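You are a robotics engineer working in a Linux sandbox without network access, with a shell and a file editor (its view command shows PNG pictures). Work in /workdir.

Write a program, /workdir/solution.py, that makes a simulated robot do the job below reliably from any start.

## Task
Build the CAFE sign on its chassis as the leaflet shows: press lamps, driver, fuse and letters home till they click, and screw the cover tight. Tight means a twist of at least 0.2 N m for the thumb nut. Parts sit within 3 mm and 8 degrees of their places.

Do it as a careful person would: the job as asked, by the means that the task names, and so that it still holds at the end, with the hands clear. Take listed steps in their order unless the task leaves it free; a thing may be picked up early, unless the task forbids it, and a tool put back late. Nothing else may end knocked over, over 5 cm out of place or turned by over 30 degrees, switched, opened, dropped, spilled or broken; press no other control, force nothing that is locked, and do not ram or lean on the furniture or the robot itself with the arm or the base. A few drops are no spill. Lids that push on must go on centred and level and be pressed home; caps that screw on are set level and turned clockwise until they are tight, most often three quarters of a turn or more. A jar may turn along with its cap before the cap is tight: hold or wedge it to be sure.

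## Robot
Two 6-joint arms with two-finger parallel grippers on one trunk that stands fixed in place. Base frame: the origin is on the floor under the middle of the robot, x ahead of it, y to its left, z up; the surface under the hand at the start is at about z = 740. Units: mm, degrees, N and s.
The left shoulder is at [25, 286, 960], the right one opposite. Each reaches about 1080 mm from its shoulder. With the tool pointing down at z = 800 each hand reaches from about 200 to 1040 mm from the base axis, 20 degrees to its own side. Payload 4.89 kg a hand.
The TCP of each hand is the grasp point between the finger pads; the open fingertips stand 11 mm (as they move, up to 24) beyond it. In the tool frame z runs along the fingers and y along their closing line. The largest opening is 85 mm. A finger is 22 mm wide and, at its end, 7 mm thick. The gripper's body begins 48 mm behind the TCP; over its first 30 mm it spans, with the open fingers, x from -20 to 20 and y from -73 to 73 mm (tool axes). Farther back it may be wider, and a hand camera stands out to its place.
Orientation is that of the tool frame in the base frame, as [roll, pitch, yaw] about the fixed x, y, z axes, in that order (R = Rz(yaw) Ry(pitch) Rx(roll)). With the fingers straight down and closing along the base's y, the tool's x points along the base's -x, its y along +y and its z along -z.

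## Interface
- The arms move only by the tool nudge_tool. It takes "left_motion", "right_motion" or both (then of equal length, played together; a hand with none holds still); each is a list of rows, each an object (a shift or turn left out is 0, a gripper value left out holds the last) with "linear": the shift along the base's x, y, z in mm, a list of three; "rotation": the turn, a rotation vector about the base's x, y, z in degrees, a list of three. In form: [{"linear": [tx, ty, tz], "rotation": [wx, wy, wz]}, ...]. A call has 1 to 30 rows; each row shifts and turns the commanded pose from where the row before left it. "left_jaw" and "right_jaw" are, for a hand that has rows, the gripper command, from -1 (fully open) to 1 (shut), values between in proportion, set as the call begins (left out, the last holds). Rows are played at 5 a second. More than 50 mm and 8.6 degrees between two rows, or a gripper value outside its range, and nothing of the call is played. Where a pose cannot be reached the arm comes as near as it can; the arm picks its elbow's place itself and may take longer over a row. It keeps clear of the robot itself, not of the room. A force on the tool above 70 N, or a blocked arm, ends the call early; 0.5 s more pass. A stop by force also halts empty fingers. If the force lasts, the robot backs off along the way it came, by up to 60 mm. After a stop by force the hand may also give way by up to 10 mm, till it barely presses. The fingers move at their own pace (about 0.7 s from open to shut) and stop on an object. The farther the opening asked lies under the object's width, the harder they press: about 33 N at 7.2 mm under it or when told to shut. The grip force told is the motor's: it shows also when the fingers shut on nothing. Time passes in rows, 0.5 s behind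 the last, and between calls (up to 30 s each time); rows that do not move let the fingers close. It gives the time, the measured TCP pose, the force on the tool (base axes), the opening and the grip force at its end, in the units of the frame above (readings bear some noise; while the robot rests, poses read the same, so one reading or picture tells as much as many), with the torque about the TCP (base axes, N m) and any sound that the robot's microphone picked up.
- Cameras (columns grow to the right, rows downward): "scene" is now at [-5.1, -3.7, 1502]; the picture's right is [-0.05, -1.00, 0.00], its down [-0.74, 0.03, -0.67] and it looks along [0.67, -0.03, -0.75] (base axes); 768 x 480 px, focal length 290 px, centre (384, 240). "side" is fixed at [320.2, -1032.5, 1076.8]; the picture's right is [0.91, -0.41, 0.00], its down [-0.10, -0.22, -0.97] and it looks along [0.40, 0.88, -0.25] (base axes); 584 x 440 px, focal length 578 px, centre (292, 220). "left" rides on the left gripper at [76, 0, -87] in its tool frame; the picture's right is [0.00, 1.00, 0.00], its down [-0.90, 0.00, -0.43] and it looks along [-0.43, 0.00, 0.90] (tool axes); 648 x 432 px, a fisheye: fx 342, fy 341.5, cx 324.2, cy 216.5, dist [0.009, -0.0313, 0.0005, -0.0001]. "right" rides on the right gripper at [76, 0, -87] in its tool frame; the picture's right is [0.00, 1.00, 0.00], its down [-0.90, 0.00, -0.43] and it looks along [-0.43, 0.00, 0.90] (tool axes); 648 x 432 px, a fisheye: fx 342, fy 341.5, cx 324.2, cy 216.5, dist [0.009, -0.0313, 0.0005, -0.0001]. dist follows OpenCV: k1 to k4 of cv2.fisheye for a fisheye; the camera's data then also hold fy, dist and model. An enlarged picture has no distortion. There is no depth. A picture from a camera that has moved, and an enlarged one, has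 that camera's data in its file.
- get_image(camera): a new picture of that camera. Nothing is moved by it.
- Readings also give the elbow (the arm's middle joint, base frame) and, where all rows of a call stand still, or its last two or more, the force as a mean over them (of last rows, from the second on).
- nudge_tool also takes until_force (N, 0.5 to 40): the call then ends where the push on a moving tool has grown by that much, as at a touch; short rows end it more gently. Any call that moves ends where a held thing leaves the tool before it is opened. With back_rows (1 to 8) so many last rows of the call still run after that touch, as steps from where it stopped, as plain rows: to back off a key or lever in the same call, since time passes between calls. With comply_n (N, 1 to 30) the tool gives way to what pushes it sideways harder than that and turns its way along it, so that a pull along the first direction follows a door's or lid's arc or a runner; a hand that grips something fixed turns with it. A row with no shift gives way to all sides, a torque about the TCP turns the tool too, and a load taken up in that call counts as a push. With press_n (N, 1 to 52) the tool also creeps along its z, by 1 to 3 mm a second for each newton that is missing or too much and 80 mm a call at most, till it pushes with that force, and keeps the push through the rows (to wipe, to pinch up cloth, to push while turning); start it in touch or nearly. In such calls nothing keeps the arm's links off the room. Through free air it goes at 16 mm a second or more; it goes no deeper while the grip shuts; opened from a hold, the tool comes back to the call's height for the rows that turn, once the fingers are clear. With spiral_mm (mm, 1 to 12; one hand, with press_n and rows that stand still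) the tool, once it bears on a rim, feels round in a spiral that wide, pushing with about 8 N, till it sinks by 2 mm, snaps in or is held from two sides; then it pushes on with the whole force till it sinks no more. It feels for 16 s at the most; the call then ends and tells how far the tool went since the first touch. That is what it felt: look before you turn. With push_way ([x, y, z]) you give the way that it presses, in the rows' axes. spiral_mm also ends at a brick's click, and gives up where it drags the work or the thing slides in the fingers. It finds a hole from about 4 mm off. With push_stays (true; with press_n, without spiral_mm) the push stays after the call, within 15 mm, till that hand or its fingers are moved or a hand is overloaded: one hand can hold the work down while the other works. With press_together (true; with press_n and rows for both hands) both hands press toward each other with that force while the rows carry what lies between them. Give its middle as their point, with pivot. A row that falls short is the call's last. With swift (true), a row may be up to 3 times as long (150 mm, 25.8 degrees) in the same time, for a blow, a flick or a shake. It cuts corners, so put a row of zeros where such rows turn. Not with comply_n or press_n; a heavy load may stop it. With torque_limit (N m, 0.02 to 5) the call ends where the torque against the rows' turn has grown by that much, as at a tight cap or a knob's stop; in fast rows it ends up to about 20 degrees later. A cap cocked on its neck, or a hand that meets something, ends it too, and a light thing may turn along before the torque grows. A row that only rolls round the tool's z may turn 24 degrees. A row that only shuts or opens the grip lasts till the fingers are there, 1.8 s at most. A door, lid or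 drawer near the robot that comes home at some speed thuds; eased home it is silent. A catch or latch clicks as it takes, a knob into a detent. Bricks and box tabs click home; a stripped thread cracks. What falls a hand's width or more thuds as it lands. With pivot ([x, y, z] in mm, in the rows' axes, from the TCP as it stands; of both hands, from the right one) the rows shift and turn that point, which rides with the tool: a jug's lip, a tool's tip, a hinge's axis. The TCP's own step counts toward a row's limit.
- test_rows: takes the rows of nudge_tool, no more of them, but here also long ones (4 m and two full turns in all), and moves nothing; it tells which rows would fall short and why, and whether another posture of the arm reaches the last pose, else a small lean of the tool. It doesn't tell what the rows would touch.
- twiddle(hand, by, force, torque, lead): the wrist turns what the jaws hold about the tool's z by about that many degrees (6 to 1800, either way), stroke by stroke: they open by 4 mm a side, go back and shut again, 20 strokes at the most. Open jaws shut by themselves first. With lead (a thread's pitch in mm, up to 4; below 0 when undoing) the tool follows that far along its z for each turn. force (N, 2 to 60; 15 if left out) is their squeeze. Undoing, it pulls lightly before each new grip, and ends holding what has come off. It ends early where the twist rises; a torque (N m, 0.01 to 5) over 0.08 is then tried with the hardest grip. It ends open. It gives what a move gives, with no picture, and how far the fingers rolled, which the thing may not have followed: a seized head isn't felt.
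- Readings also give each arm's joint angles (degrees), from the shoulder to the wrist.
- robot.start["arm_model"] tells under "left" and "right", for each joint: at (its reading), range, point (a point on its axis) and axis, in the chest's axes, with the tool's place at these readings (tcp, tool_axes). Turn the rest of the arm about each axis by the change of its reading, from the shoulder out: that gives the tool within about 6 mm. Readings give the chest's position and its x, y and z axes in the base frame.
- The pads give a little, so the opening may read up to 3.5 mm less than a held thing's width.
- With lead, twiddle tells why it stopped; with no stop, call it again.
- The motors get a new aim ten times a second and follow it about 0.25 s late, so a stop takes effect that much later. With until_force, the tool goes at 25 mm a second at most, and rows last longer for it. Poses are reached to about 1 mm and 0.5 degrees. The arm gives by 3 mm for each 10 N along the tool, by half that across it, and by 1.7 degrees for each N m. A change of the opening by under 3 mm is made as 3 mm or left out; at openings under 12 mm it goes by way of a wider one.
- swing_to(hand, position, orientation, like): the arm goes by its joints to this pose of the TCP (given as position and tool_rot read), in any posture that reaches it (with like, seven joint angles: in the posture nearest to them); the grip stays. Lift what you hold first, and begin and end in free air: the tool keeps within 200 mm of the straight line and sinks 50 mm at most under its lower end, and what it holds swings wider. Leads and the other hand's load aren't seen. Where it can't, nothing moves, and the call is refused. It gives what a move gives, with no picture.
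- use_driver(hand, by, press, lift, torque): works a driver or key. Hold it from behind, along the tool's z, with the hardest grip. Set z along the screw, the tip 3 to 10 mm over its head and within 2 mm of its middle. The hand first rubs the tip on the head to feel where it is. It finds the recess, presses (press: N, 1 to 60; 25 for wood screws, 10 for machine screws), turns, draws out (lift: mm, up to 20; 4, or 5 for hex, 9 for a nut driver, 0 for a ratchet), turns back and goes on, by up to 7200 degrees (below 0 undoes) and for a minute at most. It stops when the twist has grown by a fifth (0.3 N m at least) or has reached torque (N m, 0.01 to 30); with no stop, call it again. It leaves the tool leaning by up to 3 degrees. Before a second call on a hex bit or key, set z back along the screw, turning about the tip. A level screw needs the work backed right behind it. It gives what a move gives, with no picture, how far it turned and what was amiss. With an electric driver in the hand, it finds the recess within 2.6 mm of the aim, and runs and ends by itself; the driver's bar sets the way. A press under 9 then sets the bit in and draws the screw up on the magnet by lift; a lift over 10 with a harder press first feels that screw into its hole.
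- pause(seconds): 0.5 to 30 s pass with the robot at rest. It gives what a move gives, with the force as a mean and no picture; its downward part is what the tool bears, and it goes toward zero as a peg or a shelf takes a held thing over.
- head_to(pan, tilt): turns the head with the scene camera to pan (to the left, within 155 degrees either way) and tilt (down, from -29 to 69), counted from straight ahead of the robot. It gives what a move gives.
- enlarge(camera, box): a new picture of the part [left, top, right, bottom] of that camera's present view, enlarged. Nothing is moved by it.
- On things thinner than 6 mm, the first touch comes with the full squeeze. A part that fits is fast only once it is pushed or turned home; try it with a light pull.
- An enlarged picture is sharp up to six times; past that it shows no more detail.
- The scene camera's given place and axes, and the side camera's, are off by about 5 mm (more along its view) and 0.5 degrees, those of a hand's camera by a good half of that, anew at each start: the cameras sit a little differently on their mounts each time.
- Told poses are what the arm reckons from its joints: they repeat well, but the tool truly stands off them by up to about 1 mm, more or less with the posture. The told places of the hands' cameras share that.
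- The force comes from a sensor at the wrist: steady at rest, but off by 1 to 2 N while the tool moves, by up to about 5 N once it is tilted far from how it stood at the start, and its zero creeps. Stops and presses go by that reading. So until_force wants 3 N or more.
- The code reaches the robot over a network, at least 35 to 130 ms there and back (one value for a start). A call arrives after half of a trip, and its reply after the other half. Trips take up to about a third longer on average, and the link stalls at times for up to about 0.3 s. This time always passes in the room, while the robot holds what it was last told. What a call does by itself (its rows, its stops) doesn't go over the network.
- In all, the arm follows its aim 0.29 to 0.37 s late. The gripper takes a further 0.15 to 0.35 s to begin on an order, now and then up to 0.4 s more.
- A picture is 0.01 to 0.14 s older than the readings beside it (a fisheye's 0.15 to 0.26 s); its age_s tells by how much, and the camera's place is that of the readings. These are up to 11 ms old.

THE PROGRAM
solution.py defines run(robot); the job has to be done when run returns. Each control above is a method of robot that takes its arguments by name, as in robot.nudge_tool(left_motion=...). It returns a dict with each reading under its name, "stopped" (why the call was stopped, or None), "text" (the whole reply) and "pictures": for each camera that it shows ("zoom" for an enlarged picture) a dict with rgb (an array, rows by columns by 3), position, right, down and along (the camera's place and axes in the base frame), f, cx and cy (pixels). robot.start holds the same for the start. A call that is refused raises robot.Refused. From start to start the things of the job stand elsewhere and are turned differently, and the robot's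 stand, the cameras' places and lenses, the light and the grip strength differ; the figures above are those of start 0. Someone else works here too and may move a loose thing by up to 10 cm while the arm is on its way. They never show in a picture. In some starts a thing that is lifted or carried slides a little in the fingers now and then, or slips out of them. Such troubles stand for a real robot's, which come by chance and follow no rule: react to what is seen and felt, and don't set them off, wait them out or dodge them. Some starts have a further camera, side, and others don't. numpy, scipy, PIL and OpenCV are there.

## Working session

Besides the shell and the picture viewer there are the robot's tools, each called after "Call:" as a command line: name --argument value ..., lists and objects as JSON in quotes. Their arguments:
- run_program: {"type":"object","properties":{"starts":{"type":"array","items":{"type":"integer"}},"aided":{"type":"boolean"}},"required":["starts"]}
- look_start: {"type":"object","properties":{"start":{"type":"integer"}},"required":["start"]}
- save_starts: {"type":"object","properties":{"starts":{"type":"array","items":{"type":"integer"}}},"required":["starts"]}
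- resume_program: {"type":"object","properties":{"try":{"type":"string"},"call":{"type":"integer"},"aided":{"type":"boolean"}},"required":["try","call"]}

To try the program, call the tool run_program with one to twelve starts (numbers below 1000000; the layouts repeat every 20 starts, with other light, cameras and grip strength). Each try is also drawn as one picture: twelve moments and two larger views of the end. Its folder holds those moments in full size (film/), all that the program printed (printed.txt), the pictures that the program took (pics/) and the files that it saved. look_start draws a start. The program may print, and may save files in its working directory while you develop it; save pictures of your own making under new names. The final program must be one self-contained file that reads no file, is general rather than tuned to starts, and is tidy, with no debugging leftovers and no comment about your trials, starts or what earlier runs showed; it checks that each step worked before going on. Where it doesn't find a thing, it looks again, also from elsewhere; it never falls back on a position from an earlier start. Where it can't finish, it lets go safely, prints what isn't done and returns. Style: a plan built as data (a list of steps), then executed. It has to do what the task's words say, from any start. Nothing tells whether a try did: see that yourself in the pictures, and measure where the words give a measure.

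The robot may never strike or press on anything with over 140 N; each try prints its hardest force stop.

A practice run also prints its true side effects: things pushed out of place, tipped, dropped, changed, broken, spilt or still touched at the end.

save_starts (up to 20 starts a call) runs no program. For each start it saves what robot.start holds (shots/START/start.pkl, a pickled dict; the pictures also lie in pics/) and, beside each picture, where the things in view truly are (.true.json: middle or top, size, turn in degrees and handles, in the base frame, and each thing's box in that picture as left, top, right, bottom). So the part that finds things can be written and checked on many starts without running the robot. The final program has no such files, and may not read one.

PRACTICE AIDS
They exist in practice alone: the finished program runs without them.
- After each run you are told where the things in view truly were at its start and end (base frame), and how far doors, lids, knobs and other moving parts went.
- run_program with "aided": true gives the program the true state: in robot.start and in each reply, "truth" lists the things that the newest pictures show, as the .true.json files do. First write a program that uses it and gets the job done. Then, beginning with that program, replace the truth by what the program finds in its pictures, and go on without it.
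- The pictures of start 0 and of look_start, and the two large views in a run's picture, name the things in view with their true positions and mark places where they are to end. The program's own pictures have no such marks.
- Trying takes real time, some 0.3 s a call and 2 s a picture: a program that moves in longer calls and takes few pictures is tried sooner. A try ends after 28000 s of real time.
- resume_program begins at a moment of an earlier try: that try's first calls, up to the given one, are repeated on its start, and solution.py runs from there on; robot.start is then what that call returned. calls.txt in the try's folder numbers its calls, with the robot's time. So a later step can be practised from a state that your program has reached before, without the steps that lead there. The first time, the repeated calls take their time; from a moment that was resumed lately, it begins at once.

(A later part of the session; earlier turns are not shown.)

```bash
cd /workdir && cut -c1-420 runs/010_start0/log.txt | grep -n "" | sed -n '18,110p'
```

```text
18:[26 39s 47r] calibrated right [743.12, -121.46, 740.0, -91.73, 0.0, 0.0] [-0.98, 0.03, -2.46, 0.03, -0.01, -0.05] 0.89 0.91
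19:[26 39s 50r] survey [743.01, -121.35, 740.0, -91.48, 0.0, 0.0] 0.91 wall 574.0 [[945.78, 35.0, 740.0, 3.03, 22.0, -0.0]] [('cover', 788, 133, 116, 0.86), ('letter C', 812, -356, -50, 0.83), ('letter A', 752, -586, 8, 0.76), ('letter F', 722, -423, -83, 0.76), ('letter E', 557, -134, -32, 0.75), ('collar', 754, 372, 32, 0.83), ('collar', 656, 309, 75, 0.83), ('collar', 842, 260, 18, 0.82), ('collar', 812, -701, 48, 0.
20:[26 39s 50r] cover route left 180 0 [787.61, 132.85, 740.0, 116.05, 0.0, 0.0] True [0.0, -42.0, 22.0, -180.0, 0.0, 0.0] 0.4
21:[27 45s 53r]       . r 12 [-364.5, -258.5, 250.0] {} -> [379.9, -379.5, 1149.8] [179.8, 0.3, -179.9] F [0.2, 1.1, -0.1] T [-0.16, 0.05, -0.01] w 85.1  
22:[28 50s 55r]       . l 13 [407.4, -246.3, -315.0] {'t_jaw': -0.36} -> [786.7, 134.8, 836.0] [-179.9, 0.0, 116.0] F [0.2, 0.2, 1.0] T [-0.03, 0.03, 0.0] w 58.4  
23:[29 50s 58r]   spotted cover [788.42, 132.24, 740.0, 116.9, 0.0, 0.0] 0.81 expected [787.61, 132.85, 740.0, 116.05, 0.0, 0.0]
24:[30 52s 59r]       . l 1 [1.7, -2.6, -34.4] {} -> [788.9, 131.8, 801.3] [-179.9, 0.0, 117.0] F [-0.1, 0.7, 0.8] T [-0.1, -0.02, 0.0] w 58.4  
25:[31 54s 61r]       . l 6 [-0.5, 0.4, -25.7] {'force': 5.0} -> [788.9, 131.7, 775.5] [-179.9, 0.0, 117.0] F [0.3, -0.1, 1.0] T [0.02, 0.04, 0.01] w 58.4  
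26:[32 56s 62r]       . l 1 [0.0, 0.0, 0.0] {'t_jaw': 1.0} -> [788.9, 131.7, 775.7] [-179.8, 0.0, 117.1] F [0.1, 0.0, 1.0] T [-0.02, 0.01, 0.0] w 44.6  
27:[33 57s 64r]       . l 3 [0.0, 0.0, 76.1] {} -> [788.1, 131.8, 851.3] [-180.0, 0.1, 117.1] F [0.3, 0.3, -0.5] T [-0.04, 0.05, -0.02] w 43.9  
28:[34 59s 67r]       . l 6 [-87.0, -252.7, 0.4] {} -> [701.2, -120.5, 851.5] [-179.9, 0.0, 88.1] F [0.5, 0.4, -1.1] T [-0.09, 0.06, -0.01] w 43.9  
29:[35 59s 69r]     fit sign # 10 [-0.01, 1.15, 0.12, 0.27, -0.16, 0.0] q 1.0 [744.27, -121.48, 740.12, -91.46, -0.16, 0.0]
30:[35 59s 69r]     fit cover # 10 [-0.04, 0.31, 1.13, -0.53, -0.13, -0.0] q 0.88 
31:[36 59s 72r]     fit sign # 11 [0.0, 0.13, -0.34, -0.06, -0.13, -0.02] q 1.0 [744.4, -121.49, 739.66, -91.52, -0.13, -0.02]
32:[37 59s 74r]     fit cover # 12 [-0.43, 0.32, -0.05, 0.02, -0.19, 0.0] q 0.9 
33:[37 59s 74r]   off at hover [0.84, 0.65, 55.2, -0.88, 0.19, 0.08]
34:[38 61s 75r]       . l 2 [0.6, -1.1, -9.7] {} -> [701.8, -121.6, 842.6] [-179.9, 0.1, 89.1] F [-0.4, 0.6, -0.3] T [-0.09, -0.05, 0.0] w 43.9  
35:[39 62s 76r]       . l 1 [-0.0, -0.0, -0.8] {} -> [701.8, -121.6, 842.6] [179.6, -0.5, 89.1] F [-0.1, -0.2, 0.3] T [0.03, -0.01, -0.01] w 43.9  
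36:[40 62s 77r]       . l 1 [-0.0, -0.0, -0.8] {} -> [702.2, -121.8, 841.2] [-179.9, -0.4, 89.1] F [0.7, 0.2, -0.1] T [-0.04, 0.09, -0.01] w 43.9  
37:[41 63s 78r]       . l 1 [-0.4, 0.2, 0.6] {} -> [702.0, -121.7, 841.6] [-179.9, 0.1, 88.6] F [0.8, 0.4, 0.3] T [-0.07, 0.11, -0.01] w 43.9  
38:[42 66s 80r]       . l 10 [-0.2, 0.1, -28.3] {'force': 4.0} -> [702.0, -121.7, 813.9] [-179.9, 0.0, 89.0] F [-0.1, 0.0, 1.1] T [0.03, -0.07, -0.02] w 43.9  
39:[43 68s 82r]       . l 13 [-0.2, 0.1, -19.1] {'force': 3.5} -> [702.3, -121.6, 811.1] [-179.9, 0.1, 89.0] F [1.2, 0.4, 0.0] T [-0.08, 0.03, -0.06] w 43.9 stopped in row 4 (left hand): the force on the tool changed by as much 
40:[43 68s 82r]   touched at [-0.19, -0.47, 14.8, 0.02, 0.29, 0.08]
41:[44 69s 84r]       . l 2 [0.0, 0.0, 32.2] {} -> [701.6, -121.7, 844.1] [-179.9, -0.4, 89.0] F [0.0, -0.1, -0.7] T [0.0, 0.0, -0.02] w 43.9  
42:[45 69s 86r]     fit sign # 13 [0.0, -0.19, -0.17, -0.02, -0.1, -0.01] q 1.0 [744.21, -121.49, 739.83, -91.54, -0.1, -0.01]
43:[46 69s 89r]     fit cover # 14 [0.02, -0.33, -0.83, 0.07, 0.01, 0.03] q 0.86 
44:[46 69s 89r]   off at hover [-0.07, 0.37, 46.81, 0.1, -0.19, 0.06]
45:[47 70s 89r]       . l 1 [0.3, 0.1, -1.3] {} -> [701.4, -121.7, 842.5] [-179.9, -0.4, 89.0] F [-0.1, 0.2, -0.5] T [-0.04, -0.02, 0.0] w 43.9  
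46:[48 71s 90r]       . l 1 [0.5, 0.1, 0.3] {} -> [702.5, -121.7, 842.9] [-179.9, 0.1, 89.0] F [0.0, 0.4, 0.2] T [-0.07, 0.0, 0.0] w 43.9  
47:[49 72s 91r]       . l 1 [-0.6, 0.1, -0.1] {} -> [702.5, -121.8, 843.0] [-179.9, 0.1, 89.0] F [-0.1, 0.5, 0.0] T [-0.09, 0.0, -0.01] w 43.9  
48:[50 73s 92r]       . l 1 [-0.6, 0.2, -0.2] {} -> [701.3, -121.4, 842.7] [179.6, -0.5, 88.5] F [-0.3, 0.2, 0.0] T [-0.05, -0.04, -0.01] w 43.9  
49:[51 76s 95r]       . l 10 [0.6, -0.2, -28.4] {'force': 4.0} -> [702.2, -120.9, 815.1] [-179.8, -0.5, 89.1] F [0.4, 0.4, 0.4] T [-0.05, 0.06, 0.02] w 43.9  
50:[52 79s 98r]       . l 13 [-0.3, -0.7, -19.3] {'force': 3.5} -> [702.6, -122.1, 797.6] [-179.9, 0.0, 89.1] F [0.4, 0.3, 1.0] T [-0.04, 0.09, -0.03] w 43.9 stopped in row 13 (left hand): the force on the tool changed by as muc 
51:[52 79s 98r]   touched at [-0.62, -0.65, 0.3, 0.2, 0.21, 0.05]
52:[53 81s 100r]       . l 17 [0.0, 0.0, -16.4] {'force': 8} -> [702.6, -122.1, 797.6] [-179.9, 0.0, 89.1] F [1.1, 0.0, 0.3] T [0.01, 0.1, -0.03] w 43.9 stopped in row 6 (left hand): the force on the tool changed by as much 
53:[53 81s 100r]   pressed 8 [-0.62, -0.65, 0.3, 0.2, 0.21, 0.05] []
54:[54 81s 102r]     fit sign # 15 [0.0, 0.27, -0.35, 0.0, -0.08, -0.02] q 1.0 [744.47, -121.5, 739.65, -91.53, -0.08, -0.02]
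55:[55 81s 104r]     fit cover # 16 [-0.05, 0.28, 0.09, -0.05, 0.04, -0.01] q 0.86 
56:[55 81s 104r]   SEATED cover [-0.55, -0.66, 0.58, 0.14, 0.18, 0.06]
57:[56 83s 105r]       . l 1 [0.0, 0.0, 0.0] {'t_jaw': -0.22} -> [702.6, -122.1, 797.7] [-179.9, 0.0, 89.1] F [0.7, 0.0, 0.5] T [0.0, 0.11, -0.01] w 52.1  
58:[57 84s 106r]       . l 2 [0.0, 0.0, 38.7] {} -> [702.5, -122.0, 835.9] [-179.9, 0.0, 89.1] F [0.0, 0.0, 0.1] T [0.0, 0.0, -0.01] w 52.1  
59:[58 84s 108r]     fit sign # 17 [0.38, -0.1, -0.03, -0.02, -0.08, -0.54] q 0.81 [744.36, -121.87, 739.97, -91.56, -0.08, -0.54]
60:[59 84s 110r]     fit free cover # 18 [-0.52, -0.49, 0.02, 0.2, -0.06, -0.38] q 0.9 
61:[59 84s 110r] DONE cover
62:[59 84s 110r] nut 1 route right 0 0 [625.43, -171.98, 740.0, 10.24, 0.0, 0.0] True [-52.0, -42.0, 50.0, 120.0, 0.0, 0.0] 1.5
63:[60 88s 113r]       . l 15 [-322.5, 502.0, 314.1] {} -> [379.4, 380.5, 1149.4] [-179.5, 0.3, 179.8] F [0.4, 0.3, 0.1] T [-0.04, 0.06, -0.01] w 52.1  
64:[61 92s 115r]       . r 10 [245.8, 207.5, -311.4] {'t_jaw': 0.11} -> [625.1, -172.2, 839.6] [-180.0, 0.2, -169.7] F [0.1, 0.0, -0.3] T [0.0, 0.03, -0.01] w 38.3  
65:[62 92s 118r]   spotted nut [627.09, -172.19, 740.0, -0.58, 0.0, 0.0] 0.72 expected [625.43, -171.98, 740.0, 10.24, 0.0, 0.0]
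66:[63 94s 119r]       . r 2 [2.0, 0.0, -39.9] {} -> [627.6, -172.3, 799.2] [180.0, -0.4, 179.5] F [-0.1, 0.5, 0.1] T [-0.07, 0.0, 0.0] w 38.3  
67:[64 96s 120r]       . r 6 [-0.5, 0.1, -29.5] {'force': 5.0} -> [626.7, -171.5, 769.9] [-180.0, 0.1, 179.5] F [0.2, 0.8, 0.6] T [-0.11, 0.03, 0.01] w 38.3  
68:[65 98s 121r]       . r 1 [0.0, 0.0, 0.0] {'t_jaw': 1.0} -> [626.7, -171.5, 770.1] [-180.0, 0.1, 179.5] F [0.3, 0.8, 1.0] T [-0.11, 0.05, 0.01] w 25.1  
69:[66 99s 123r]       . r 3 [0.0, 0.0, 76.0] {} -> [626.7, -171.8, 845.5] [-180.0, 0.1, 179.5] F [0.0, 0.7, -0.8] T [-0.09, 0.02, -0.01] w 25.1  
70:[67 100s 124r]       . r 4 [76.8, 102.9, 0.6] {} -> [704.1, -68.3, 846.0] [-179.9, 0.1, -151.9] F [0.7, 0.5, 0.0] T [-0.07, 0.09, -0.01] w 25.1  
71:[68 100s 126r]     fit sign # 20 [0.41, -0.84, -0.02, -0.14, 0.18, -0.45] q 0.98 [743.5, -122.26, 739.98, -91.7, 0.18, -0.45]
72:[68 100s 126r]     fit nut # 20 [-0.49, 0.83, -0.29, 0.01, 0.01, -0.02] q 0.69 
73:[69 100s 128r]     fit sign # 21 [0.03, 0.03, -0.07, 0.07, 0.08, -0.53] q 0.98 [743.53, -122.3, 739.93, -91.63, 0.08, -0.53]
74:[70 100s 130r]     fit nut # 22 [-0.04, 0.03, -0.15, 0.0, -0.01, -0.01] q 0.83 
75:[70 100s 130r]   off at hover [0.65, 1.46, 25.06, -0.26, -0.53, -0.46]
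76:[71 102s 131r]       . r 2 [0.3, -1.6, -7.6] {} -> [704.2, -70.9, 838.7] [179.8, -0.3, -151.5] F [0.0, 0.5, -1.1] T [-0.06, 0.01, -0.02] w 25.1  
77:[72 103s 132r]       . r 1 [0.2, 1.0, -0.3] {} -> [704.0, -69.7, 838.7] [179.6, -0.7, -151.5] F [0.1, 1.0, -0.7] T [-0.14, 0.0, -0.01] w 25.1  
78:[73 104s 133r]       . r 1 [0.4, -0.2, -0.3] {} -> [704.9, -69.9, 838.3] [179.4, -0.1, -152.0] F [0.4, 1.1, -0.3] T [-0.18, 0.06, -0.01] w 25.1  
79:[74 105s 134r]       . r 1 [-0.5, -0.0, 0.1] {} -> [704.0, -69.7, 837.9] [179.6, -0.9, -151.4] F [0.4, 0.5, -0.8] T [-0.1, 0.07, 0.01] w 25.1  
80:[75 107s 136r]       . r 13 [0.4, -0.2, -18.5] {'force': 3.5} -> [704.0, -69.6, 833.8] [179.7, -0.8, -151.4] F [0.3, 1.1, 0.5] T [-0.17, 0.15, 0.0] w 25.1 stopped in row 5 (right hand): the force on the tool changed by as muc 
81:[75 107s 136r]   touched at [-0.46, 0.51, 12.87, 0.23, 0.38, -0.06]
82:[75 107s 136r] nut at [-0.46, 0.51, 12.87, 0.23, 0.38, -0.06]
83:[76 110s 139r]       . r 13 [0.0, 0.0, -12.0] {'force': 8.0} -> [703.3, -70.0, 824.9] [179.6, -0.9, -151.5] F [-3.5, 0.2, 1.1] T [-0.05, -0.07, -0.01] w 25.1 stopped in row 13 (right hand): the force on the tool changed by as mu 
84:[76 110s 139r] nut pushed [-1.25, 0.49, 3.97, 0.13, 0.48, 0.04]
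85:[77 112s 141r]       . r 4 [0, 0, 0] {'ess_n': 6} -> [703.9, -68.2, 824.6] [179.7, -0.5, 148.7] F [-1.1, 3.7, 4.0] T [-0.09, 0.15, 0.01] w 24.1  
86:[77 112s 141r] nut turned [1.46, 1.63, 3.67, -59.66, -0.0, 0.47]
87:[78 113s 143r]       . r 4 [0, 0, 0] {'ess_n': 6} -> [704.9, -67.7, 824.5] [179.6, -0.8, 88.8] F [0.0, 6.1, 3.1] T [-0.1, 0.15, 0.04] w 24.1  
88:[78 113s 143r] nut turned [3.17, 0.69, 3.6, -119.56, 0.71, 0.91]
89:[79 115s 145r]       . r 4 [0, 0, 0] {'ess_n': 6} -> [706.0, -68.3, 824.1] [179.8, -0.9, 28.4] F [3.3, 5.2, 3.5] T [-0.11, -0.11, 0.02] w 24.1  
90:[79 115s 145r] nut turned [3.29, -1.34, 3.21, -179.96, 1.32, 0.51]
91:[81 152s 174r]       . r 1 [0.0, 0.0, 0.0] {} -> [704.7, -68.8, 823.7] [-179.2, 0.2, -151.8] F [0.0, 0.0, 0.5] T [-0.01, 0.0, 0.0] w 36.0  {'fingers rolled': 360.0, 'strokes': 4}
92:[82 152s 176r] : [0.0, 0.0, 0.5]
93:right_mean force: [0.05, 0.13, 0.44]
94:right_ft_torque: [-0.01, 0.0, 0.0]
95:right_gripper_width: 36.0
96:right_gripper_force: 0.1
97:right_joint angles: [18.3, 42.7, 0.0, 79.2, 122.2, 90.8, -9.8]
98:right_elbow: [331.9, -323.0, 1272.0]
99:chest position: [-0.1, 0.3, 959.9]
100:chest axes: [[1.0, 0.0, 0.0], [0.0, 1.0, 0.0], [0.0, 0.0, 1.0]]
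101:head pan, tilt: [0.0, 45.1]
102:fingers rolled: 360.0
103:strokes: 4
104:[83 182s 197r]       . r 1 [0.0, 0.0, 0.0] {} -> [704.9, -68.7, 823.4] [-179.0, 0.2, -151.9] F [-0.6, -0.1, 0.2] T [0.03, -0.07, 0.0] w 36.0  {'fingers rolled': 360.0, 'strokes': 4}
105:[84 182s 199r] 0.6, -0.1, 0.2]
106:right_mean force: [-0.41, -0.1, 0.28]
107:right_ft_torque: [0.03, -0.07, 0.0]
108:right_gripper_width: 36.0
109:right_gripper_force: 0.0
110:right_joint angles: [18.4, 42.8, 0.0, 79.2, 122.3, 90.9, -9.7]
```

```bash
cd /workdir && cut -c1-300 runs/010_start0/log.txt | grep -n "" | sed -n '110,200p' | grep -v "right_\|chest\|head pan"; ls runs/010_start0/pics | tail -12; tail -12 runs/010_start0/calls.txt | cut -c1-200
```

```text
115:fingers rolled: 360.0
116:strokes: 4
117:[85 212s 224r]       . r 1 [0.0, 0.0, 0.0] {} -> [704.7, -68.4, 822.7] [-178.6, 0.4, -151.6] F [0.4, -0.3, 0.4] T [0.03, 0.06, 0.0] w 36.3  {'fingers rolled': 360.0, 'strokes': 4}
118:[86 212s 227r] [0.4, -0.3, 0.4]
128:fingers rolled: 360.0
129:strokes: 4
130:[87 241s 259r]       . r 1 [0.0, 0.0, 0.0] {} -> [704.5, -68.5, 822.1] [-178.4, 0.9, -151.9] F [0.9, 0.7, -0.1] T [-0.1, 0.13, -0.02] w 36.3  {'fingers rolled': 360.0, 'strokes': 4}
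131:[88 241s 262r] 0.9, 0.7, -0.1]
141:fingers rolled: 360.0
142:strokes: 4
143:[89 243s 263r]       . r 1 [0.0, 0.0, 0.0] {'t_jaw': -0.04} -> [704.4, -68.6, 822.1] [-178.4, 0.9, -151.9] F [1.0, 0.6, -0.1] T [-0.08, 0.14, -0.02] w 43.9  
144:[90 244s 263r]       . r 1 [0.0, 0.0, 16.5] {} -> [704.6, -68.4, 838.3] [-178.4, 0.9, -151.9] F [0.9, 0.1, 0.3] T [-0.03, 0.12, -0.02] w 44.6  
145:[91 244s 266r]     fit sign # 28 [-0.05, -0.25, 0.03, -0.02, 0.02, -0.44] q 0.92 [743.28, -122.24, 740.03, -91.65, 0.02, -0.44]
146:[92 244s 268r]     fit free nut # 29 [-1.03, 0.61, 0.13, -0.49, -0.14, 0.05] q 0.82 
147:[92 244s 268r] DONE nut 1
101_zoom.json
101_zoom.png
104_zoom.json
104_zoom.png
107_zoom.json
107_zoom.png
110_zoom.json
110_zoom.png
113_zoom.json
113_zoom.png
114_zoom.json
114_zoom.png
81 152.4 s twiddle
82 152.6 s enlarge
83 181.8 s twiddle
84 182.0 s enlarge
85 211.6 s twiddle
86 211.7 s enlarge
87 241.3 s twiddle
88 241.5 s enlarge
89 242.9 s nudge_tool
90 243.8 s nudge_tool
91 243.9 s enlarge
92 244.2 s enlarge
```

```bash
cd /workdir && cat mont.py; grep -v "      \." runs/010_start4/log.txt | cut -c1-200 | sed -n 5,70p; grep "touched" runs/010_start13/log.txt runs/010_start6/log.txt
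```

```text
import sys
from PIL import Image
def mont(files,cols,out='v/a.png',scale=1):
    ims=[Image.open(f).convert('RGB') for f in files]
    ims=[i.resize((int(i.width*scale),int(i.height*scale)),Image.LANCZOS) for i in ims] if scale!=1 else ims
    w=max(i.width for i in ims);h=max(i.height for i in ims)
    W=Image.new('RGB',(w*cols,h*((len(ims)+cols-1)//cols)))
    for j,i in enumerate(ims): W.paste(i,((j%cols)*w,(j//cols)*h))
    W.save(out)
if __name__=='__main__': mont(sys.argv[3:],int(sys.argv[1]),scale=float(sys.argv[2]))
[26 39s 48r] driver route left 0 0 [659.66, 300.63, 740.0, -24.61, 0.0, 0.0] True [-16.0, -42.0, 22.0, 0.0, 0.0, 0.0] 3.0
[28 46s 53r]   spotted driver [660.52, 298.53, 740.0, -24.14, 0.0, 0.0] 0.79 expected [659.66, 300.63, 740.0, -24.61, 0.0, 0.0]
[34 54s 62r]     fit sign # 10 [0.04, -0.15, 0.24, 0.05, -0.18, -0.09] q 0.87 [776.08, 89.2, 740.24, -80.48, -0.18, -0.09]
[34 54s 62r]     fit driver # 10 [-1.37, -0.08, -1.36, -0.09, 0.16, 0.0] q 0.6 
[36 57s 67r]     fit sign # 11 [0.15, 0.3, -0.39, -0.03, -0.15, -0.05] q 0.92 [776.4, 89.1, 739.61, -80.5, -0.15, -0.05]
[37 57s 69r]     fit driver # 12 [0.22, 0.27, -0.81, 0.14, 0.04, -0.0] q 0.69 
[37 57s 69r]   off at hover [0.42, 0.4, 13.8, 0.25, -0.26, -0.15]
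[40 61s 73r]   touched at [-0.43, 0.43, 7.21, 0.16, -0.06, 0.05]
[42 62s 77r]     fit sign # 13 [0.07, 0.08, 0.04, 0.0, -0.15, -0.04] q 0.93 [776.48, 89.05, 740.04, -80.5, -0.15, -0.04]
[43 62s 79r]     fit driver # 14 [1.35, 0.03, -0.95, -0.18, -0.09, 0.01] q 0.74 
[43 62s 79r]   off at hover [0.45, -0.41, 12.94, -0.02, -0.15, -0.05]
[48 68s 85r]   touched at [0.93, 0.54, 1.84, -0.02, -0.25, -0.05]
[49 71s 88r]   pressed 18 [0.54, 0.6, 0.54, -0.02, -0.25, -0.05] ['snap']
[50 71s 91r]     fit sign # 15 [-0.08, -0.13, -0.05, 0.01, -0.16, -0.07] q 0.9 [776.34, 89.1, 739.95, -80.49, -0.16, -0.07]
[51 71s 93r]     fit driver # 16 [0.23, 0.13, -0.53, -0.01, -0.15, -0.01] q 0.76 
[51 71s 93r]   SEATED driver [0.85, 0.85, 0.08, -0.04, -0.39, -0.02]
[54 74s 97r]     fit sign # 17 [-0.29, -0.16, 0.3, 0.02, -0.15, -0.41] q 0.64 [776.13, 89.36, 740.3, -80.47, -0.15, -0.41]
[55 74s 99r]     fit free driver # 18 [-0.39, 0.53, 0.56, 0.27, 0.82, -0.25] q 0.8 
[55 74s 99r] DONE driver
[55 74s 99r] fuse route left 270 0 [632.88, -16.93, 740.0, -0.0, 0.0, 0.0] True [29.0, -42.0, 22.0, 90.0, 0.0, 0.0] 4.3
[57 76s 102r]   spotted fuse [637.4, -16.91, 740.0, -0.0, 0.0, 0.0] 0.82 expected [632.88, -16.93, 740.0, -0.0, 0.0, 0.0]
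[63 84s 110r]     fit sign # 20 [-0.28, 0.49, -0.65, 0.03, 0.0, -0.43] q 0.6 [776.57, 89.72, 739.35, -80.44, 0.0, -0.43]
[63 84s 110r]   slid? 0.56 0.69
[63 84s 110r]     fit fuse # 20 [0.93, 0.15, -0.98, 0.0, -0.17, -0.0] q 0.69 
[65 86s 116r]     fit sign # 21 [-0.0, -0.09, -0.1, 0.18, 0.12, -0.75] q 0.79 [776.48, 89.71, 739.9, -80.26, 0.12, -0.75]
[66 86s 118r]     fit fuse # 22 [0.13, -0.23, 0.01, -0.0, 0.02, 0.01] q 0.76 
[66 86s 118r]   off at hover [-0.94, 0.04, 13.62, 0.16, -0.46, 0.02]
[68 90s 121r]   touched at [-0.25, -0.26, 6.03, -0.33, -0.06, 0.13]
[69 93s 124r]   pressed 18 [0.05, -0.37, -1.46, -0.34, -0.06, 0.03] ['snap']
[73 96s 130r]     fit sign # 23 [0.36, -0.07, 0.12, -0.09, 0.04, -0.77] q 0.83 [776.47, 89.34, 740.12, -80.35, 0.04, -0.77]
[74 96s 132r]     fit fuse # 24 [0.61, -0.17, -0.05, -0.0, 0.01, 0.0] q 0.93 
[74 96s 132r]   SEATED fuse [-0.01, -0.65, -1.79, -0.24, -0.08, 0.21]
[77 99s 137r]     fit sign # 25 [0.05, 0.07, 0.03, 0.03, 0.12, -0.62] q 0.79 [776.55, 89.3, 740.03, -80.32, 0.12, -0.62]
[78 99s 139r]     fit free fuse # 26 [0.36, -0.36, 0.09, 0.0, -0.07, -0.03] q 0.81 
[78 99s 139r] DONE fuse
[78 99s 139r] cover route left 0 0 [604.91, 488.69, 740.0, 82.11, 0.0, 0.0] True [0.0, -42.0, 22.0, 0.0, 0.0, 0.0] 0.5
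[80 104s 144r]   spotted cover [605.55, 486.74, 740.0, 83.26, 0.0, 0.0] 0.85 expected [604.91, 488.69, 740.0, 82.11, 0.0, 0.0]
[86 116s 155r]     fit sign # 28 [0.13, -0.22, -0.35, -0.23, -0.13, -0.02] q 1.0 [776.35, 89.14, 739.65, -80.55, -0.13, -0.02]
[86 116s 155r]     fit cover # 28 [-1.14, 0.25, -0.09, -0.26, 0.09, 0.0] q 0.91 
[87 116s 157r]     fit sign # 29 [-0.01, -0.01, -0.12, 0.12, -0.11, -0.01] q 1.0 [776.34, 89.15, 739.88, -80.42, -0.11, -0.01]
[88 116s 159r]     fit cover # 30 [-0.36, -0.01, 0.07, 0.04, 0.06, -0.0] q 0.92 
[88 116s 159r]   off at hover [-1.79, 1.49, 54.5, -0.3, 0.36, -0.29]
[92 125s 167r]   touched at [0.05, 0.19, 0.29, -0.1, 0.06, 0.21]
[93 127s 170r]   pressed 8 [0.24, 0.24, 0.08, -0.0, -0.04, 0.01] []
[94 127s 172r]     fit sign # 31 [0.0, 0.22, -0.4, -0.03, -0.08, -0.02] q 1.0 [776.56, 89.18, 739.6, -80.45, -0.08, -0.02]
[95 127s 174r]     fit cover # 32 [0.08, 0.27, 0.23, -0.07, 0.08, -0.03] q 0.91 
[95 127s 174r]   SEATED cover [0.33, 0.29, 0.57, -0.04, 0.01, -0.01]
[98 130s 178r]     fit sign # 33 [0.22, -0.35, 0.07, -0.03, -0.05, -0.57] q 0.94 [776.26, 88.9, 740.07, -80.48, -0.05, -0.57]
[99 130s 180r]     fit free cover # 34 [0.05, 0.31, -0.23, -0.03, 0.06, 0.42] q 0.91 
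[99 130s 180r] DONE cover
runs/010_start13/log.txt:[42 63s 80r]   touched at [-0.09, 0.43, 8.88, -0.1, -0.06, -0.29]
runs/010_start13/log.txt:[50 70s 93r]   touched at [-1.11, -0.1, 8.66, 0.03, 0.52, -0.18]
runs/010_start13/log.txt:[58 77s 104r]   touched at [0.18, -0.36, 8.65, -0.24, 0.21, 0.01]
runs/010_start13/log.txt:[65 83s 113r]   touched at [-1.34, 0.22, 9.39, -0.22, 0.21, 0.03]
runs/010_start13/log.txt:[73 89s 125r]   touched at [-0.5, 1.23, 9.69, 0.23, -0.15, -0.16]
runs/010_start13/log.txt:[81 96s 135r]   touched at [0.61, -1.06, 8.68, 0.12, -0.16, -0.25]
runs/010_start6/log.txt:[52 86s 98r]   touched at [0.08, 0.01, 9.74, 0.09, 0.24, 0.32]
runs/010_start6/log.txt:[60 92s 108r]   touched at [-0.09, 0.64, 9.9, 0.06, -0.2, 0.25]
runs/010_start6/log.txt:[68 99s 118r]   touched at [1.69, 0.18, 10.38, 0.18, -0.28, -0.13]
runs/010_start6/log.txt:[76 106s 127r]   touched at [-0.13, 0.38, 9.67, 0.18, 0.32, 0.37]
runs/010_start6/log.txt:[84 112s 137r]   touched at [-0.06, 0.3, 9.97, 0.21, -0.15, -0.24]
runs/010_start6/log.txt:[92 118s 147r]   touched at [0.16, -0.4, 9.73, 0.19, 0.21, -0.23]
```

```bash
cd /workdir && ls runs/010_start0/pics/*zoom.png | tail -9 | xargs python3 mont.py 3 0.6; cp v/a.png v/b.png; ls runs/010_start6/pics/*zoom.png | sed -n '14,17p' | xargs python3 mont.py 2 0.9
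```

```text
(no output)
```

View /workdir/v/b.png

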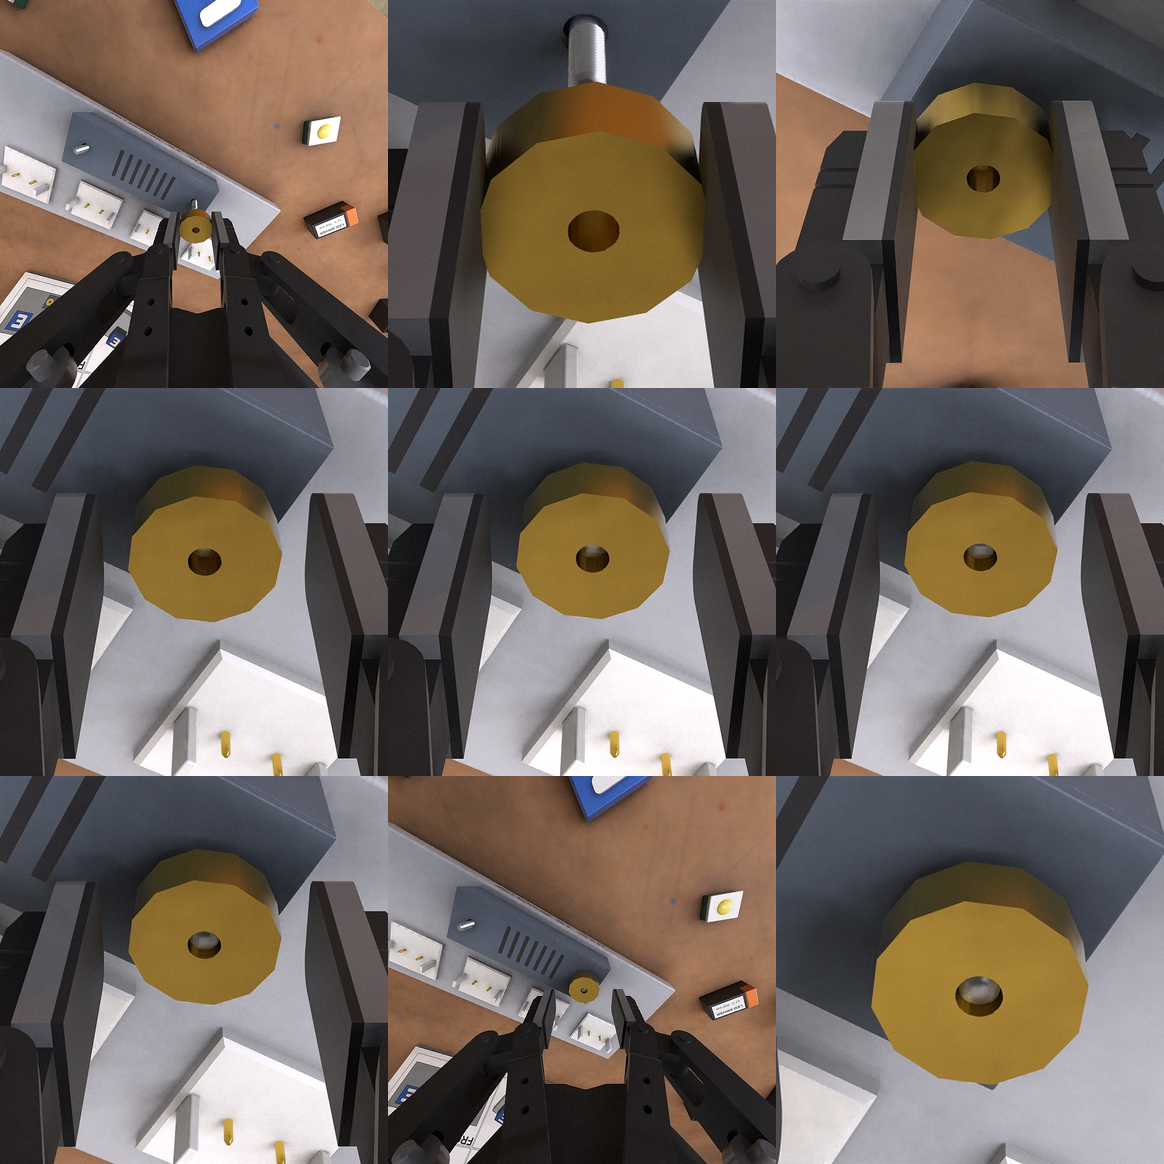

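View /workdir/v/a.png

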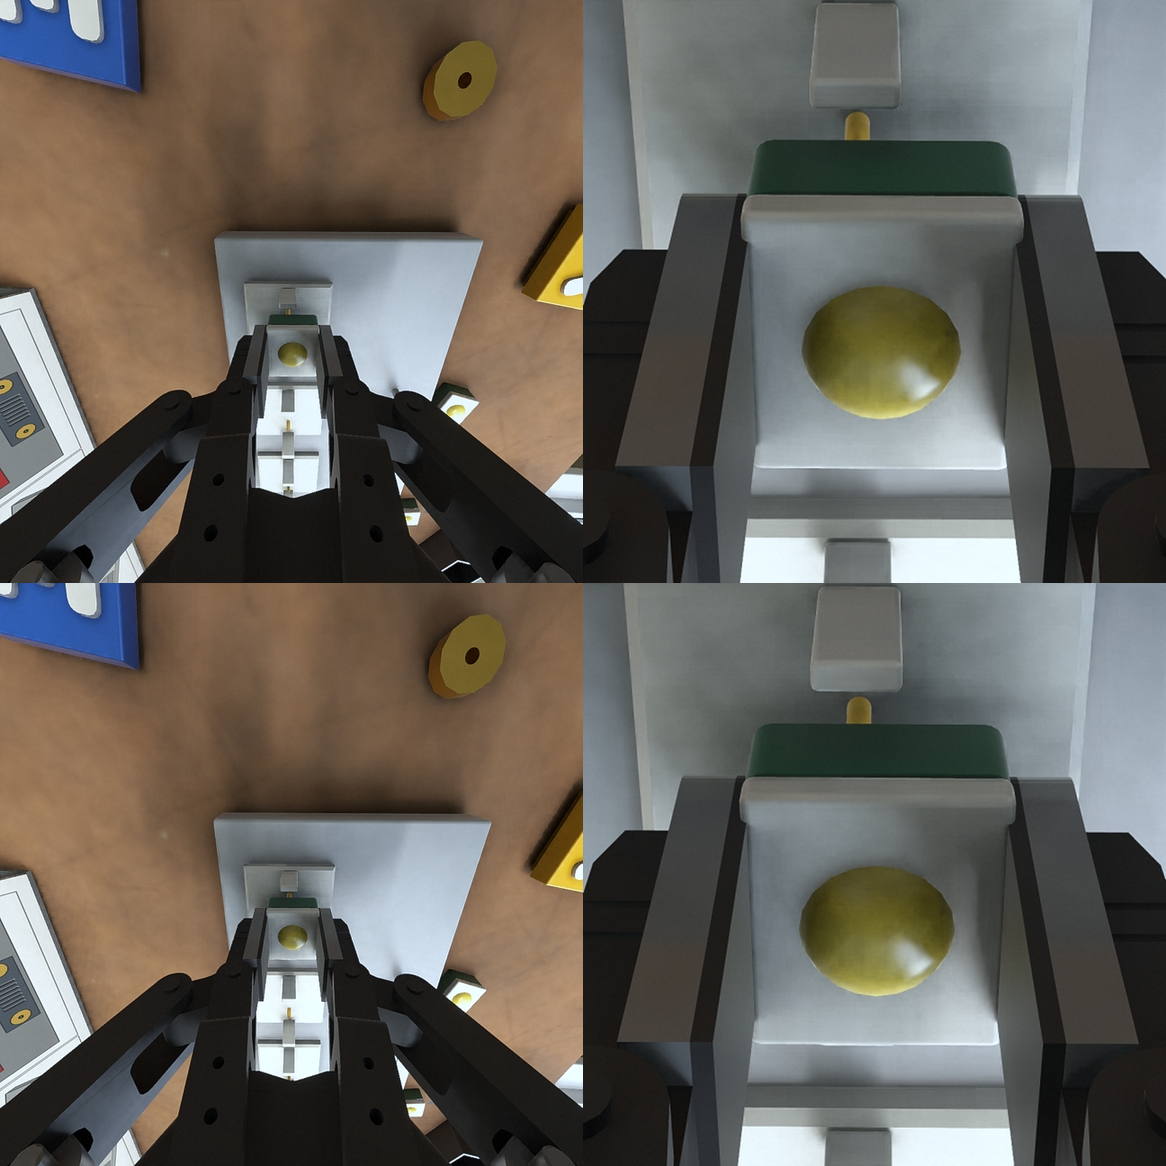

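```bash
cd /workdir && cut -c1-220 runs/010_start6/log.txt | grep -v "      \." | sed -n 1,40p; cat runs/010_start6/pics/$(ls runs/010_start6/pics | grep zoom.json | sed -n 15p); cat dev.py lay.py
```

```text
[7 6s 14r] survey [866.41, 8.34, 740.0, -83.95, 0.0, 0.0] 0.89 wall 706.0 [[1020.02, 101.0, 740.0, 2.42, 22.0, 0.0]] [('cover', 612, 355, 86, 0.86), ('letter C', 876, -331, -38, 0.8), ('letter A', 699, -165, 84, 0.73), (
[16 23s 30r] calibrated right [880.64, 16.85, 740.0, -82.17, 0.0, 0.0] [1.48, -1.79, 1.34, -0.22, -0.32, 0.37] 0.81 0.79
[26 42s 48r] calibrated left [881.45, 14.71, 740.0, -82.21, 0.0, 0.0] [2.05, -0.05, -2.74, -0.06, -0.01, -0.23] 0.83 0.8
[26 42s 52r] survey [881.41, 17.2, 740.0, -79.19, 0.0, 0.0] 0.89 wall 714.0 [[1024.37, 220.0, 740.0, 4.24, 22.0, 0.0]] [('cover', 617, 354, 88, 0.84), ('letter C', 901, -325, -36, 0.79), ('letter A', 720, -164, 87, 0.74)
[26 42s 52r] pull (-40, -24) right 150 0
[29 53s 60r]     fit sign # 9 [-1.85, -1.21, 0.83, -0.41, -0.29, -0.09] q 0.98 [880.0, 16.38, 740.83, -82.61, -0.29, -0.09]
[36 64s 70r]     fit sign # 10 [-1.2, 0.11, 1.89, -1.43, -0.35, -0.09] q 0.98 [839.95, -6.41, 741.89, -84.04, -0.35, -0.09]
[36 64s 70r] lamp 4 route right 180 0 [690.98, -29.45, 740.0, 136.29, 0.0, 0.0] True [108.0, 30.0, 26.5, 0.0, 0.0, 0.0] 3.4
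[38 67s 75r]   spotted lamp [686.93, -23.74, 740.0, 134.02, 0.0, 0.0] 0.8 expected [690.98, -29.45, 740.0, 136.29, 0.0, 0.0]
[44 78s 86r]     fit sign # 12 [-0.59, -0.99, 0.33, 0.5, -0.09, 0.0] q 0.97 [838.91, -5.92, 740.33, -83.54, -0.09, 0.0]
[44 78s 86r]   slid? 0.33 0.33
[44 78s 86r]     fit lamp # 12 [0.95, 0.08, 0.05, 0.04, -0.01, -0.0] q 0.33 
[46 80s 91r]     fit sign # 13 [-0.06, 0.36, 0.62, -0.28, -0.1, -0.02] q 0.99 [839.26, -5.83, 740.62, -83.82, -0.1, -0.02]
[47 80s 93r]   slid? 0.29 0.44
[47 80s 93r]     fit lamp # 14 [-1.8, 0.35, 3.08, -0.08, -0.83, -0.0] q 0.44 
[47 80s 93r]   off at hover [1.91, -0.27, 16.63, 0.18, 0.94, -0.08]
[52 86s 98r]   touched at [0.08, 0.01, 9.74, 0.09, 0.24, 0.32]
[54 87s 101r]     fit sign # 15 [-0.04, -0.26, 0.94, 0.02, -0.12, -0.03] q 0.99 [838.99, -5.81, 740.94, -83.8, -0.12, -0.03]
[55 87s 103r]   slid? 0.46 0.51
[55 87s 103r]     fit lamp # 16 [0.14, 0.49, 0.2, -0.01, -0.04, -0.01] q 0.46 
[55 87s 103r]   off at hover [-0.05, 0.05, 12.79, 0.06, 0.3, 0.35]
[60 92s 108r]   touched at [-0.09, 0.64, 9.9, 0.06, -0.2, 0.25]
[62 94s 111r]     fit sign # 17 [-0.08, -0.04, 1.03, -0.02, -0.11, -0.04] q 0.99 [838.94, -5.74, 741.03, -83.82, -0.11, -0.04]
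[63 94s 113r]     fit lamp # 18 [-0.1, 1.01, 0.15, 0.01, -0.03, -0.01] q 0.77 
[63 94s 113r]   off at hover [0.06, -0.5, 12.87, 0.08, -0.18, 0.27]
[68 99s 118r]   touched at [1.69, 0.18, 10.38, 0.18, -0.28, -0.13]
[70 100s 120r]     fit sign # 19 [0.19, 0.28, 1.05, -0.03, -0.1, -0.04] q 0.99 [839.24, -5.89, 741.05, -83.85, -0.1, -0.04]
[71 100s 122r]     fit lamp # 20 [-0.21, -0.06, -0.18, -0.03, 0.0, 0.0] q 0.72 
[71 100s 122r]   off at hover [0.75, -0.13, 12.1, 0.17, -0.18, -0.23]
[76 106s 127r]   touched at [-0.13, 0.38, 9.67, 0.18, 0.32, 0.37]
[78 106s 130r]     fit sign # 21 [-0.02, -0.22, 0.85, 0.01, -0.1, -0.03] q 0.99 [839.02, -5.9, 740.85, -83.84, -0.1, -0.03]
[79 106s 132r]     fit lamp # 22 [0.26, 0.15, -0.04, 0.05, -0.04, -0.01] q 0.75 
[79 106s 132r]   off at hover [-0.21, 0.53, 12.84, 0.22, 0.25, 0.36]
[84 112s 137r]   touched at [-0.06, 0.3, 9.97, 0.21, -0.15, -0.24]
[86 113s 140r]     fit sign # 23 [-0.12, -0.08, 1.05, 0.02, -0.11, -0.04] q 0.98 [838.93, -5.79, 741.05, -83.82, -0.11, -0.04]
[87 113s 142r]     fit lamp # 24 [0.33, 0.06, 0.09, 0.0, -0.05, -0.0] q 0.72 
[87 113s 142r]   off at hover [-0.33, 0.41, 12.64, 0.19, -0.09, -0.13]
[92 118s 147r]   touched at [0.16, -0.4, 9.73, 0.19, 0.21, -0.23]
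[93 119s 147r] Traceback (most recent call last):
  File "solution.py", line 1383, in run
{"position": [888.7, -186.2, 893.7], "right": [-0.9939, -0.1103, 0.0001], "down": [-0.0996, 0.8978, 0.4292], "along": [-0.0474, 0.4265, -0.9032], "f": 1503.0, "cx": 327.2, "cy": 24.7, "age_s": 0.207}import numpy as np, pickle
from scipy.spatial.transform import Rotation as Rot
def Rof(rpy): return Rot.from_euler('xyz',rpy,degrees=True).as_matrix()
DOWN=np.diag([-1.,1,-1])
def Rz(a): return Rot.from_euler('z',a,degrees=True).as_matrix()
def Ry(a): return Rot.from_euler('y',a,degrees=True).as_matrix()
def Rx(a): return Rot.from_euler('x',a,degrees=True).as_matrix()
class D:
    def __init__(s,robot):
        s.r=robot; s.last=robot.start; s.n=0
        if 'left_position' not in s.last: s.last=robot.pause(seconds=0.5)
        s.cmd={h:s.pose(h) for h in ('left','right')}
    def pose(s,h): return np.array(s.last[h+'_position']),Rof(s.last[h+'_tool_rot'])
    def show(s,h,tag=''):
        l=s.last
        print(tag,'t',l['clock'],l[h+'_position'],l[h+'_tool_rot'],'F',l[h+'_ft_force'],'T',l[h+'_ft_torque'],'w',l[h+'_gripper_width'],l[h+'_gripper_force'],'stop',l['stopped'],{k:v for k,v in l.items() if not k.startswith(('left_','right_','chest','head','pictures','text','clock','stopped','truth','left joints','right joints','stops so'))})
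    def rows(s,h,rows,jaw=None,**k):
        a={h+'_motion':rows}
        if jaw is not None: a[h+'_jaw']=jaw
        s.last=s.r.nudge_tool(**a,**k)
        if s.last['stopped'] or k: s.cmd[h]=s.pose(h)
        else:
            p,R=s.cmd[h]
            for r in rows: p=p+r.get('linear',np.zeros(3)); R=Rot.from_rotvec(r.get('rotation',np.zeros(3)),degrees=True).as_matrix()@R
            s.cmd[h]=(p,R)
        return s.last
    def go(s,h,p,R=None,jaw=None,step=40,**k):
        p0,R0=s.cmd[h]
        if R is None: R=R0
        d=np.array(p)-p0; w=Rot.from_matrix(R@R0.T).as_rotvec(degrees=True)
        n=int(max(1,np.ceil(np.linalg.norm(d)/step),np.ceil(np.linalg.norm(w)/8)))
        while n>0:
            m=min(n,30)
            s.rows(h,[{'linear':list(d/n),'rotation':list(w/n)}]*m,jaw,**k)
            d=d*(1-m/n); w=w*(1-m/n); n-=m
        return s.last
    def jaw(s,h,w):
        return s.rows(h,[{'linear':[0,0,0]}],float(np.clip(1-2*w/85,-1,1)))
    def pic(s,c,box=None):
        r=s.r.get_image(camera=c) if box is None else s.r.enlarge(camera=c,box=[int(x) for x in box])
        return r['pictures'][c if box is None else 'zoom']
def project(c,P):
    P=np.atleast_2d(np.array(P,float))-c['position']
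    x,y,z=P@np.array(c['right']),P@np.array(c['down']),P@np.array(c['along'])
    if c.get('model')=='fisheye':
        r=np.hypot(x,y)+1e-9; t=np.arctan2(r,z); k=c['dist']
        td=t*(1+k[0]*t**2+k[1]*t**4+k[2]*t**6+k[3]*t**8)
        return np.c_[c['cx']+c['f']*td*x/r,c['cy']+c['fy']*td*y/r]
    return np.c_[c['cx']+c['f']*x/z,c['cy']+c['f']*y/z]
def handcam(d,h):
    p,R=d.pose(h)
    return dict(position=p+R@[76.5,0,-86.6],right=R@[0,1,0],down=R@[-.9033,0,-.429],along=R@[-.429,0,.9033],f=342,fy=341.5,cx=324.2,cy=216.5,dist=[0.009,-0.0313,0.0005,-0.0001],model='fisheye')
def zoom(d,h,P,rad):
    c=handcam(d,h); uv=project(c,P)[0]; s=max(54,342*rad/np.linalg.norm(np.array(P)-c['position']))
    u=np.clip(uv[0],s,648-s); v=np.clip(uv[1],min(s,216),max(432-s,216))
    return d.pic(h,[u-s,max(0,v-s),u+s,min(432,v+s)])
def load(path):
    import json; from PIL import Image
    c=json.load(open(path.replace('.png','.json'))); c={k:(np.array(v) if isinstance(v,list) else v) for k,v in c.items()}
    c['rgb']=np.array(Image.open(path).convert('RGB')); return c
def ortho(c,z,x0,x1,y0,y1,s=1.0):
    import cv2
    xs=np.arange(x1,x0,-s); ys=np.arange(y1,y0,-s)
    X,Y=np.meshgrid(xs,ys,indexing='ij'); uv=project(c,np.c_[X.ravel(),Y.ravel(),np.full(X.size,z)]).reshape(*X.shape,2).astype(np.float32)
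    return cv2.remap(c['rgb'],uv[...,0]-.5,uv[...,1]-.5,cv2.INTER_LINEAR)

def expid():
    import os
    for k in range(100):
        try: os.mkdir(f'/workdir/lock/{k}'); return k
        except FileExistsError: pass
def truth(d,h,name,near):
    T=[t for t in d.r.get_image(camera=h)['truth'] if name in t['name']]
    return min(T,key=lambda t:np.linalg.norm(np.array(t['centre'][:2])-near[:2]))
def tip(w): return 10.5+np.sqrt(57.5**2-(37-(85.4-w)/2)**2)-44
def pick(d,h,name,xy,dyaw,w,ztip,yaw=None):
    R=d.cmd[h][1]
    d.go(h,[xy[0],xy[1],860],None if yaw is None else Rz(yaw)@DOWN,jaw=max(-1,1-2*(w+20)/85))
    if yaw is None:
        t=truth(d,h,name,np.array(xy)); xy=t['centre']; R=Rz(t['yaw']+dyaw)@DOWN
        d.go(h,[xy[0],xy[1],860],R)
    d.go(h,[xy[0],xy[1],740+ztip+tip(w)]); d.jaw(h,0); d.show(h,'grip '+name)
    d.go(h,[xy[0],xy[1],860]); zoom(d,h,d.cmd[h][0]-[0,0,18],max(35,w*.8))
import json,numpy as np,pickle
def layout(i):
    things={}
    for c in ['scene','left','right','side']:
        try: t=json.load(open(f'/workdir/shots/{i}/pics/000_{c}.true.json'))
        except: continue
        for x in t['things']: things[(x['name'],tuple(x['centre']))]=x
    return list(things.values())
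```

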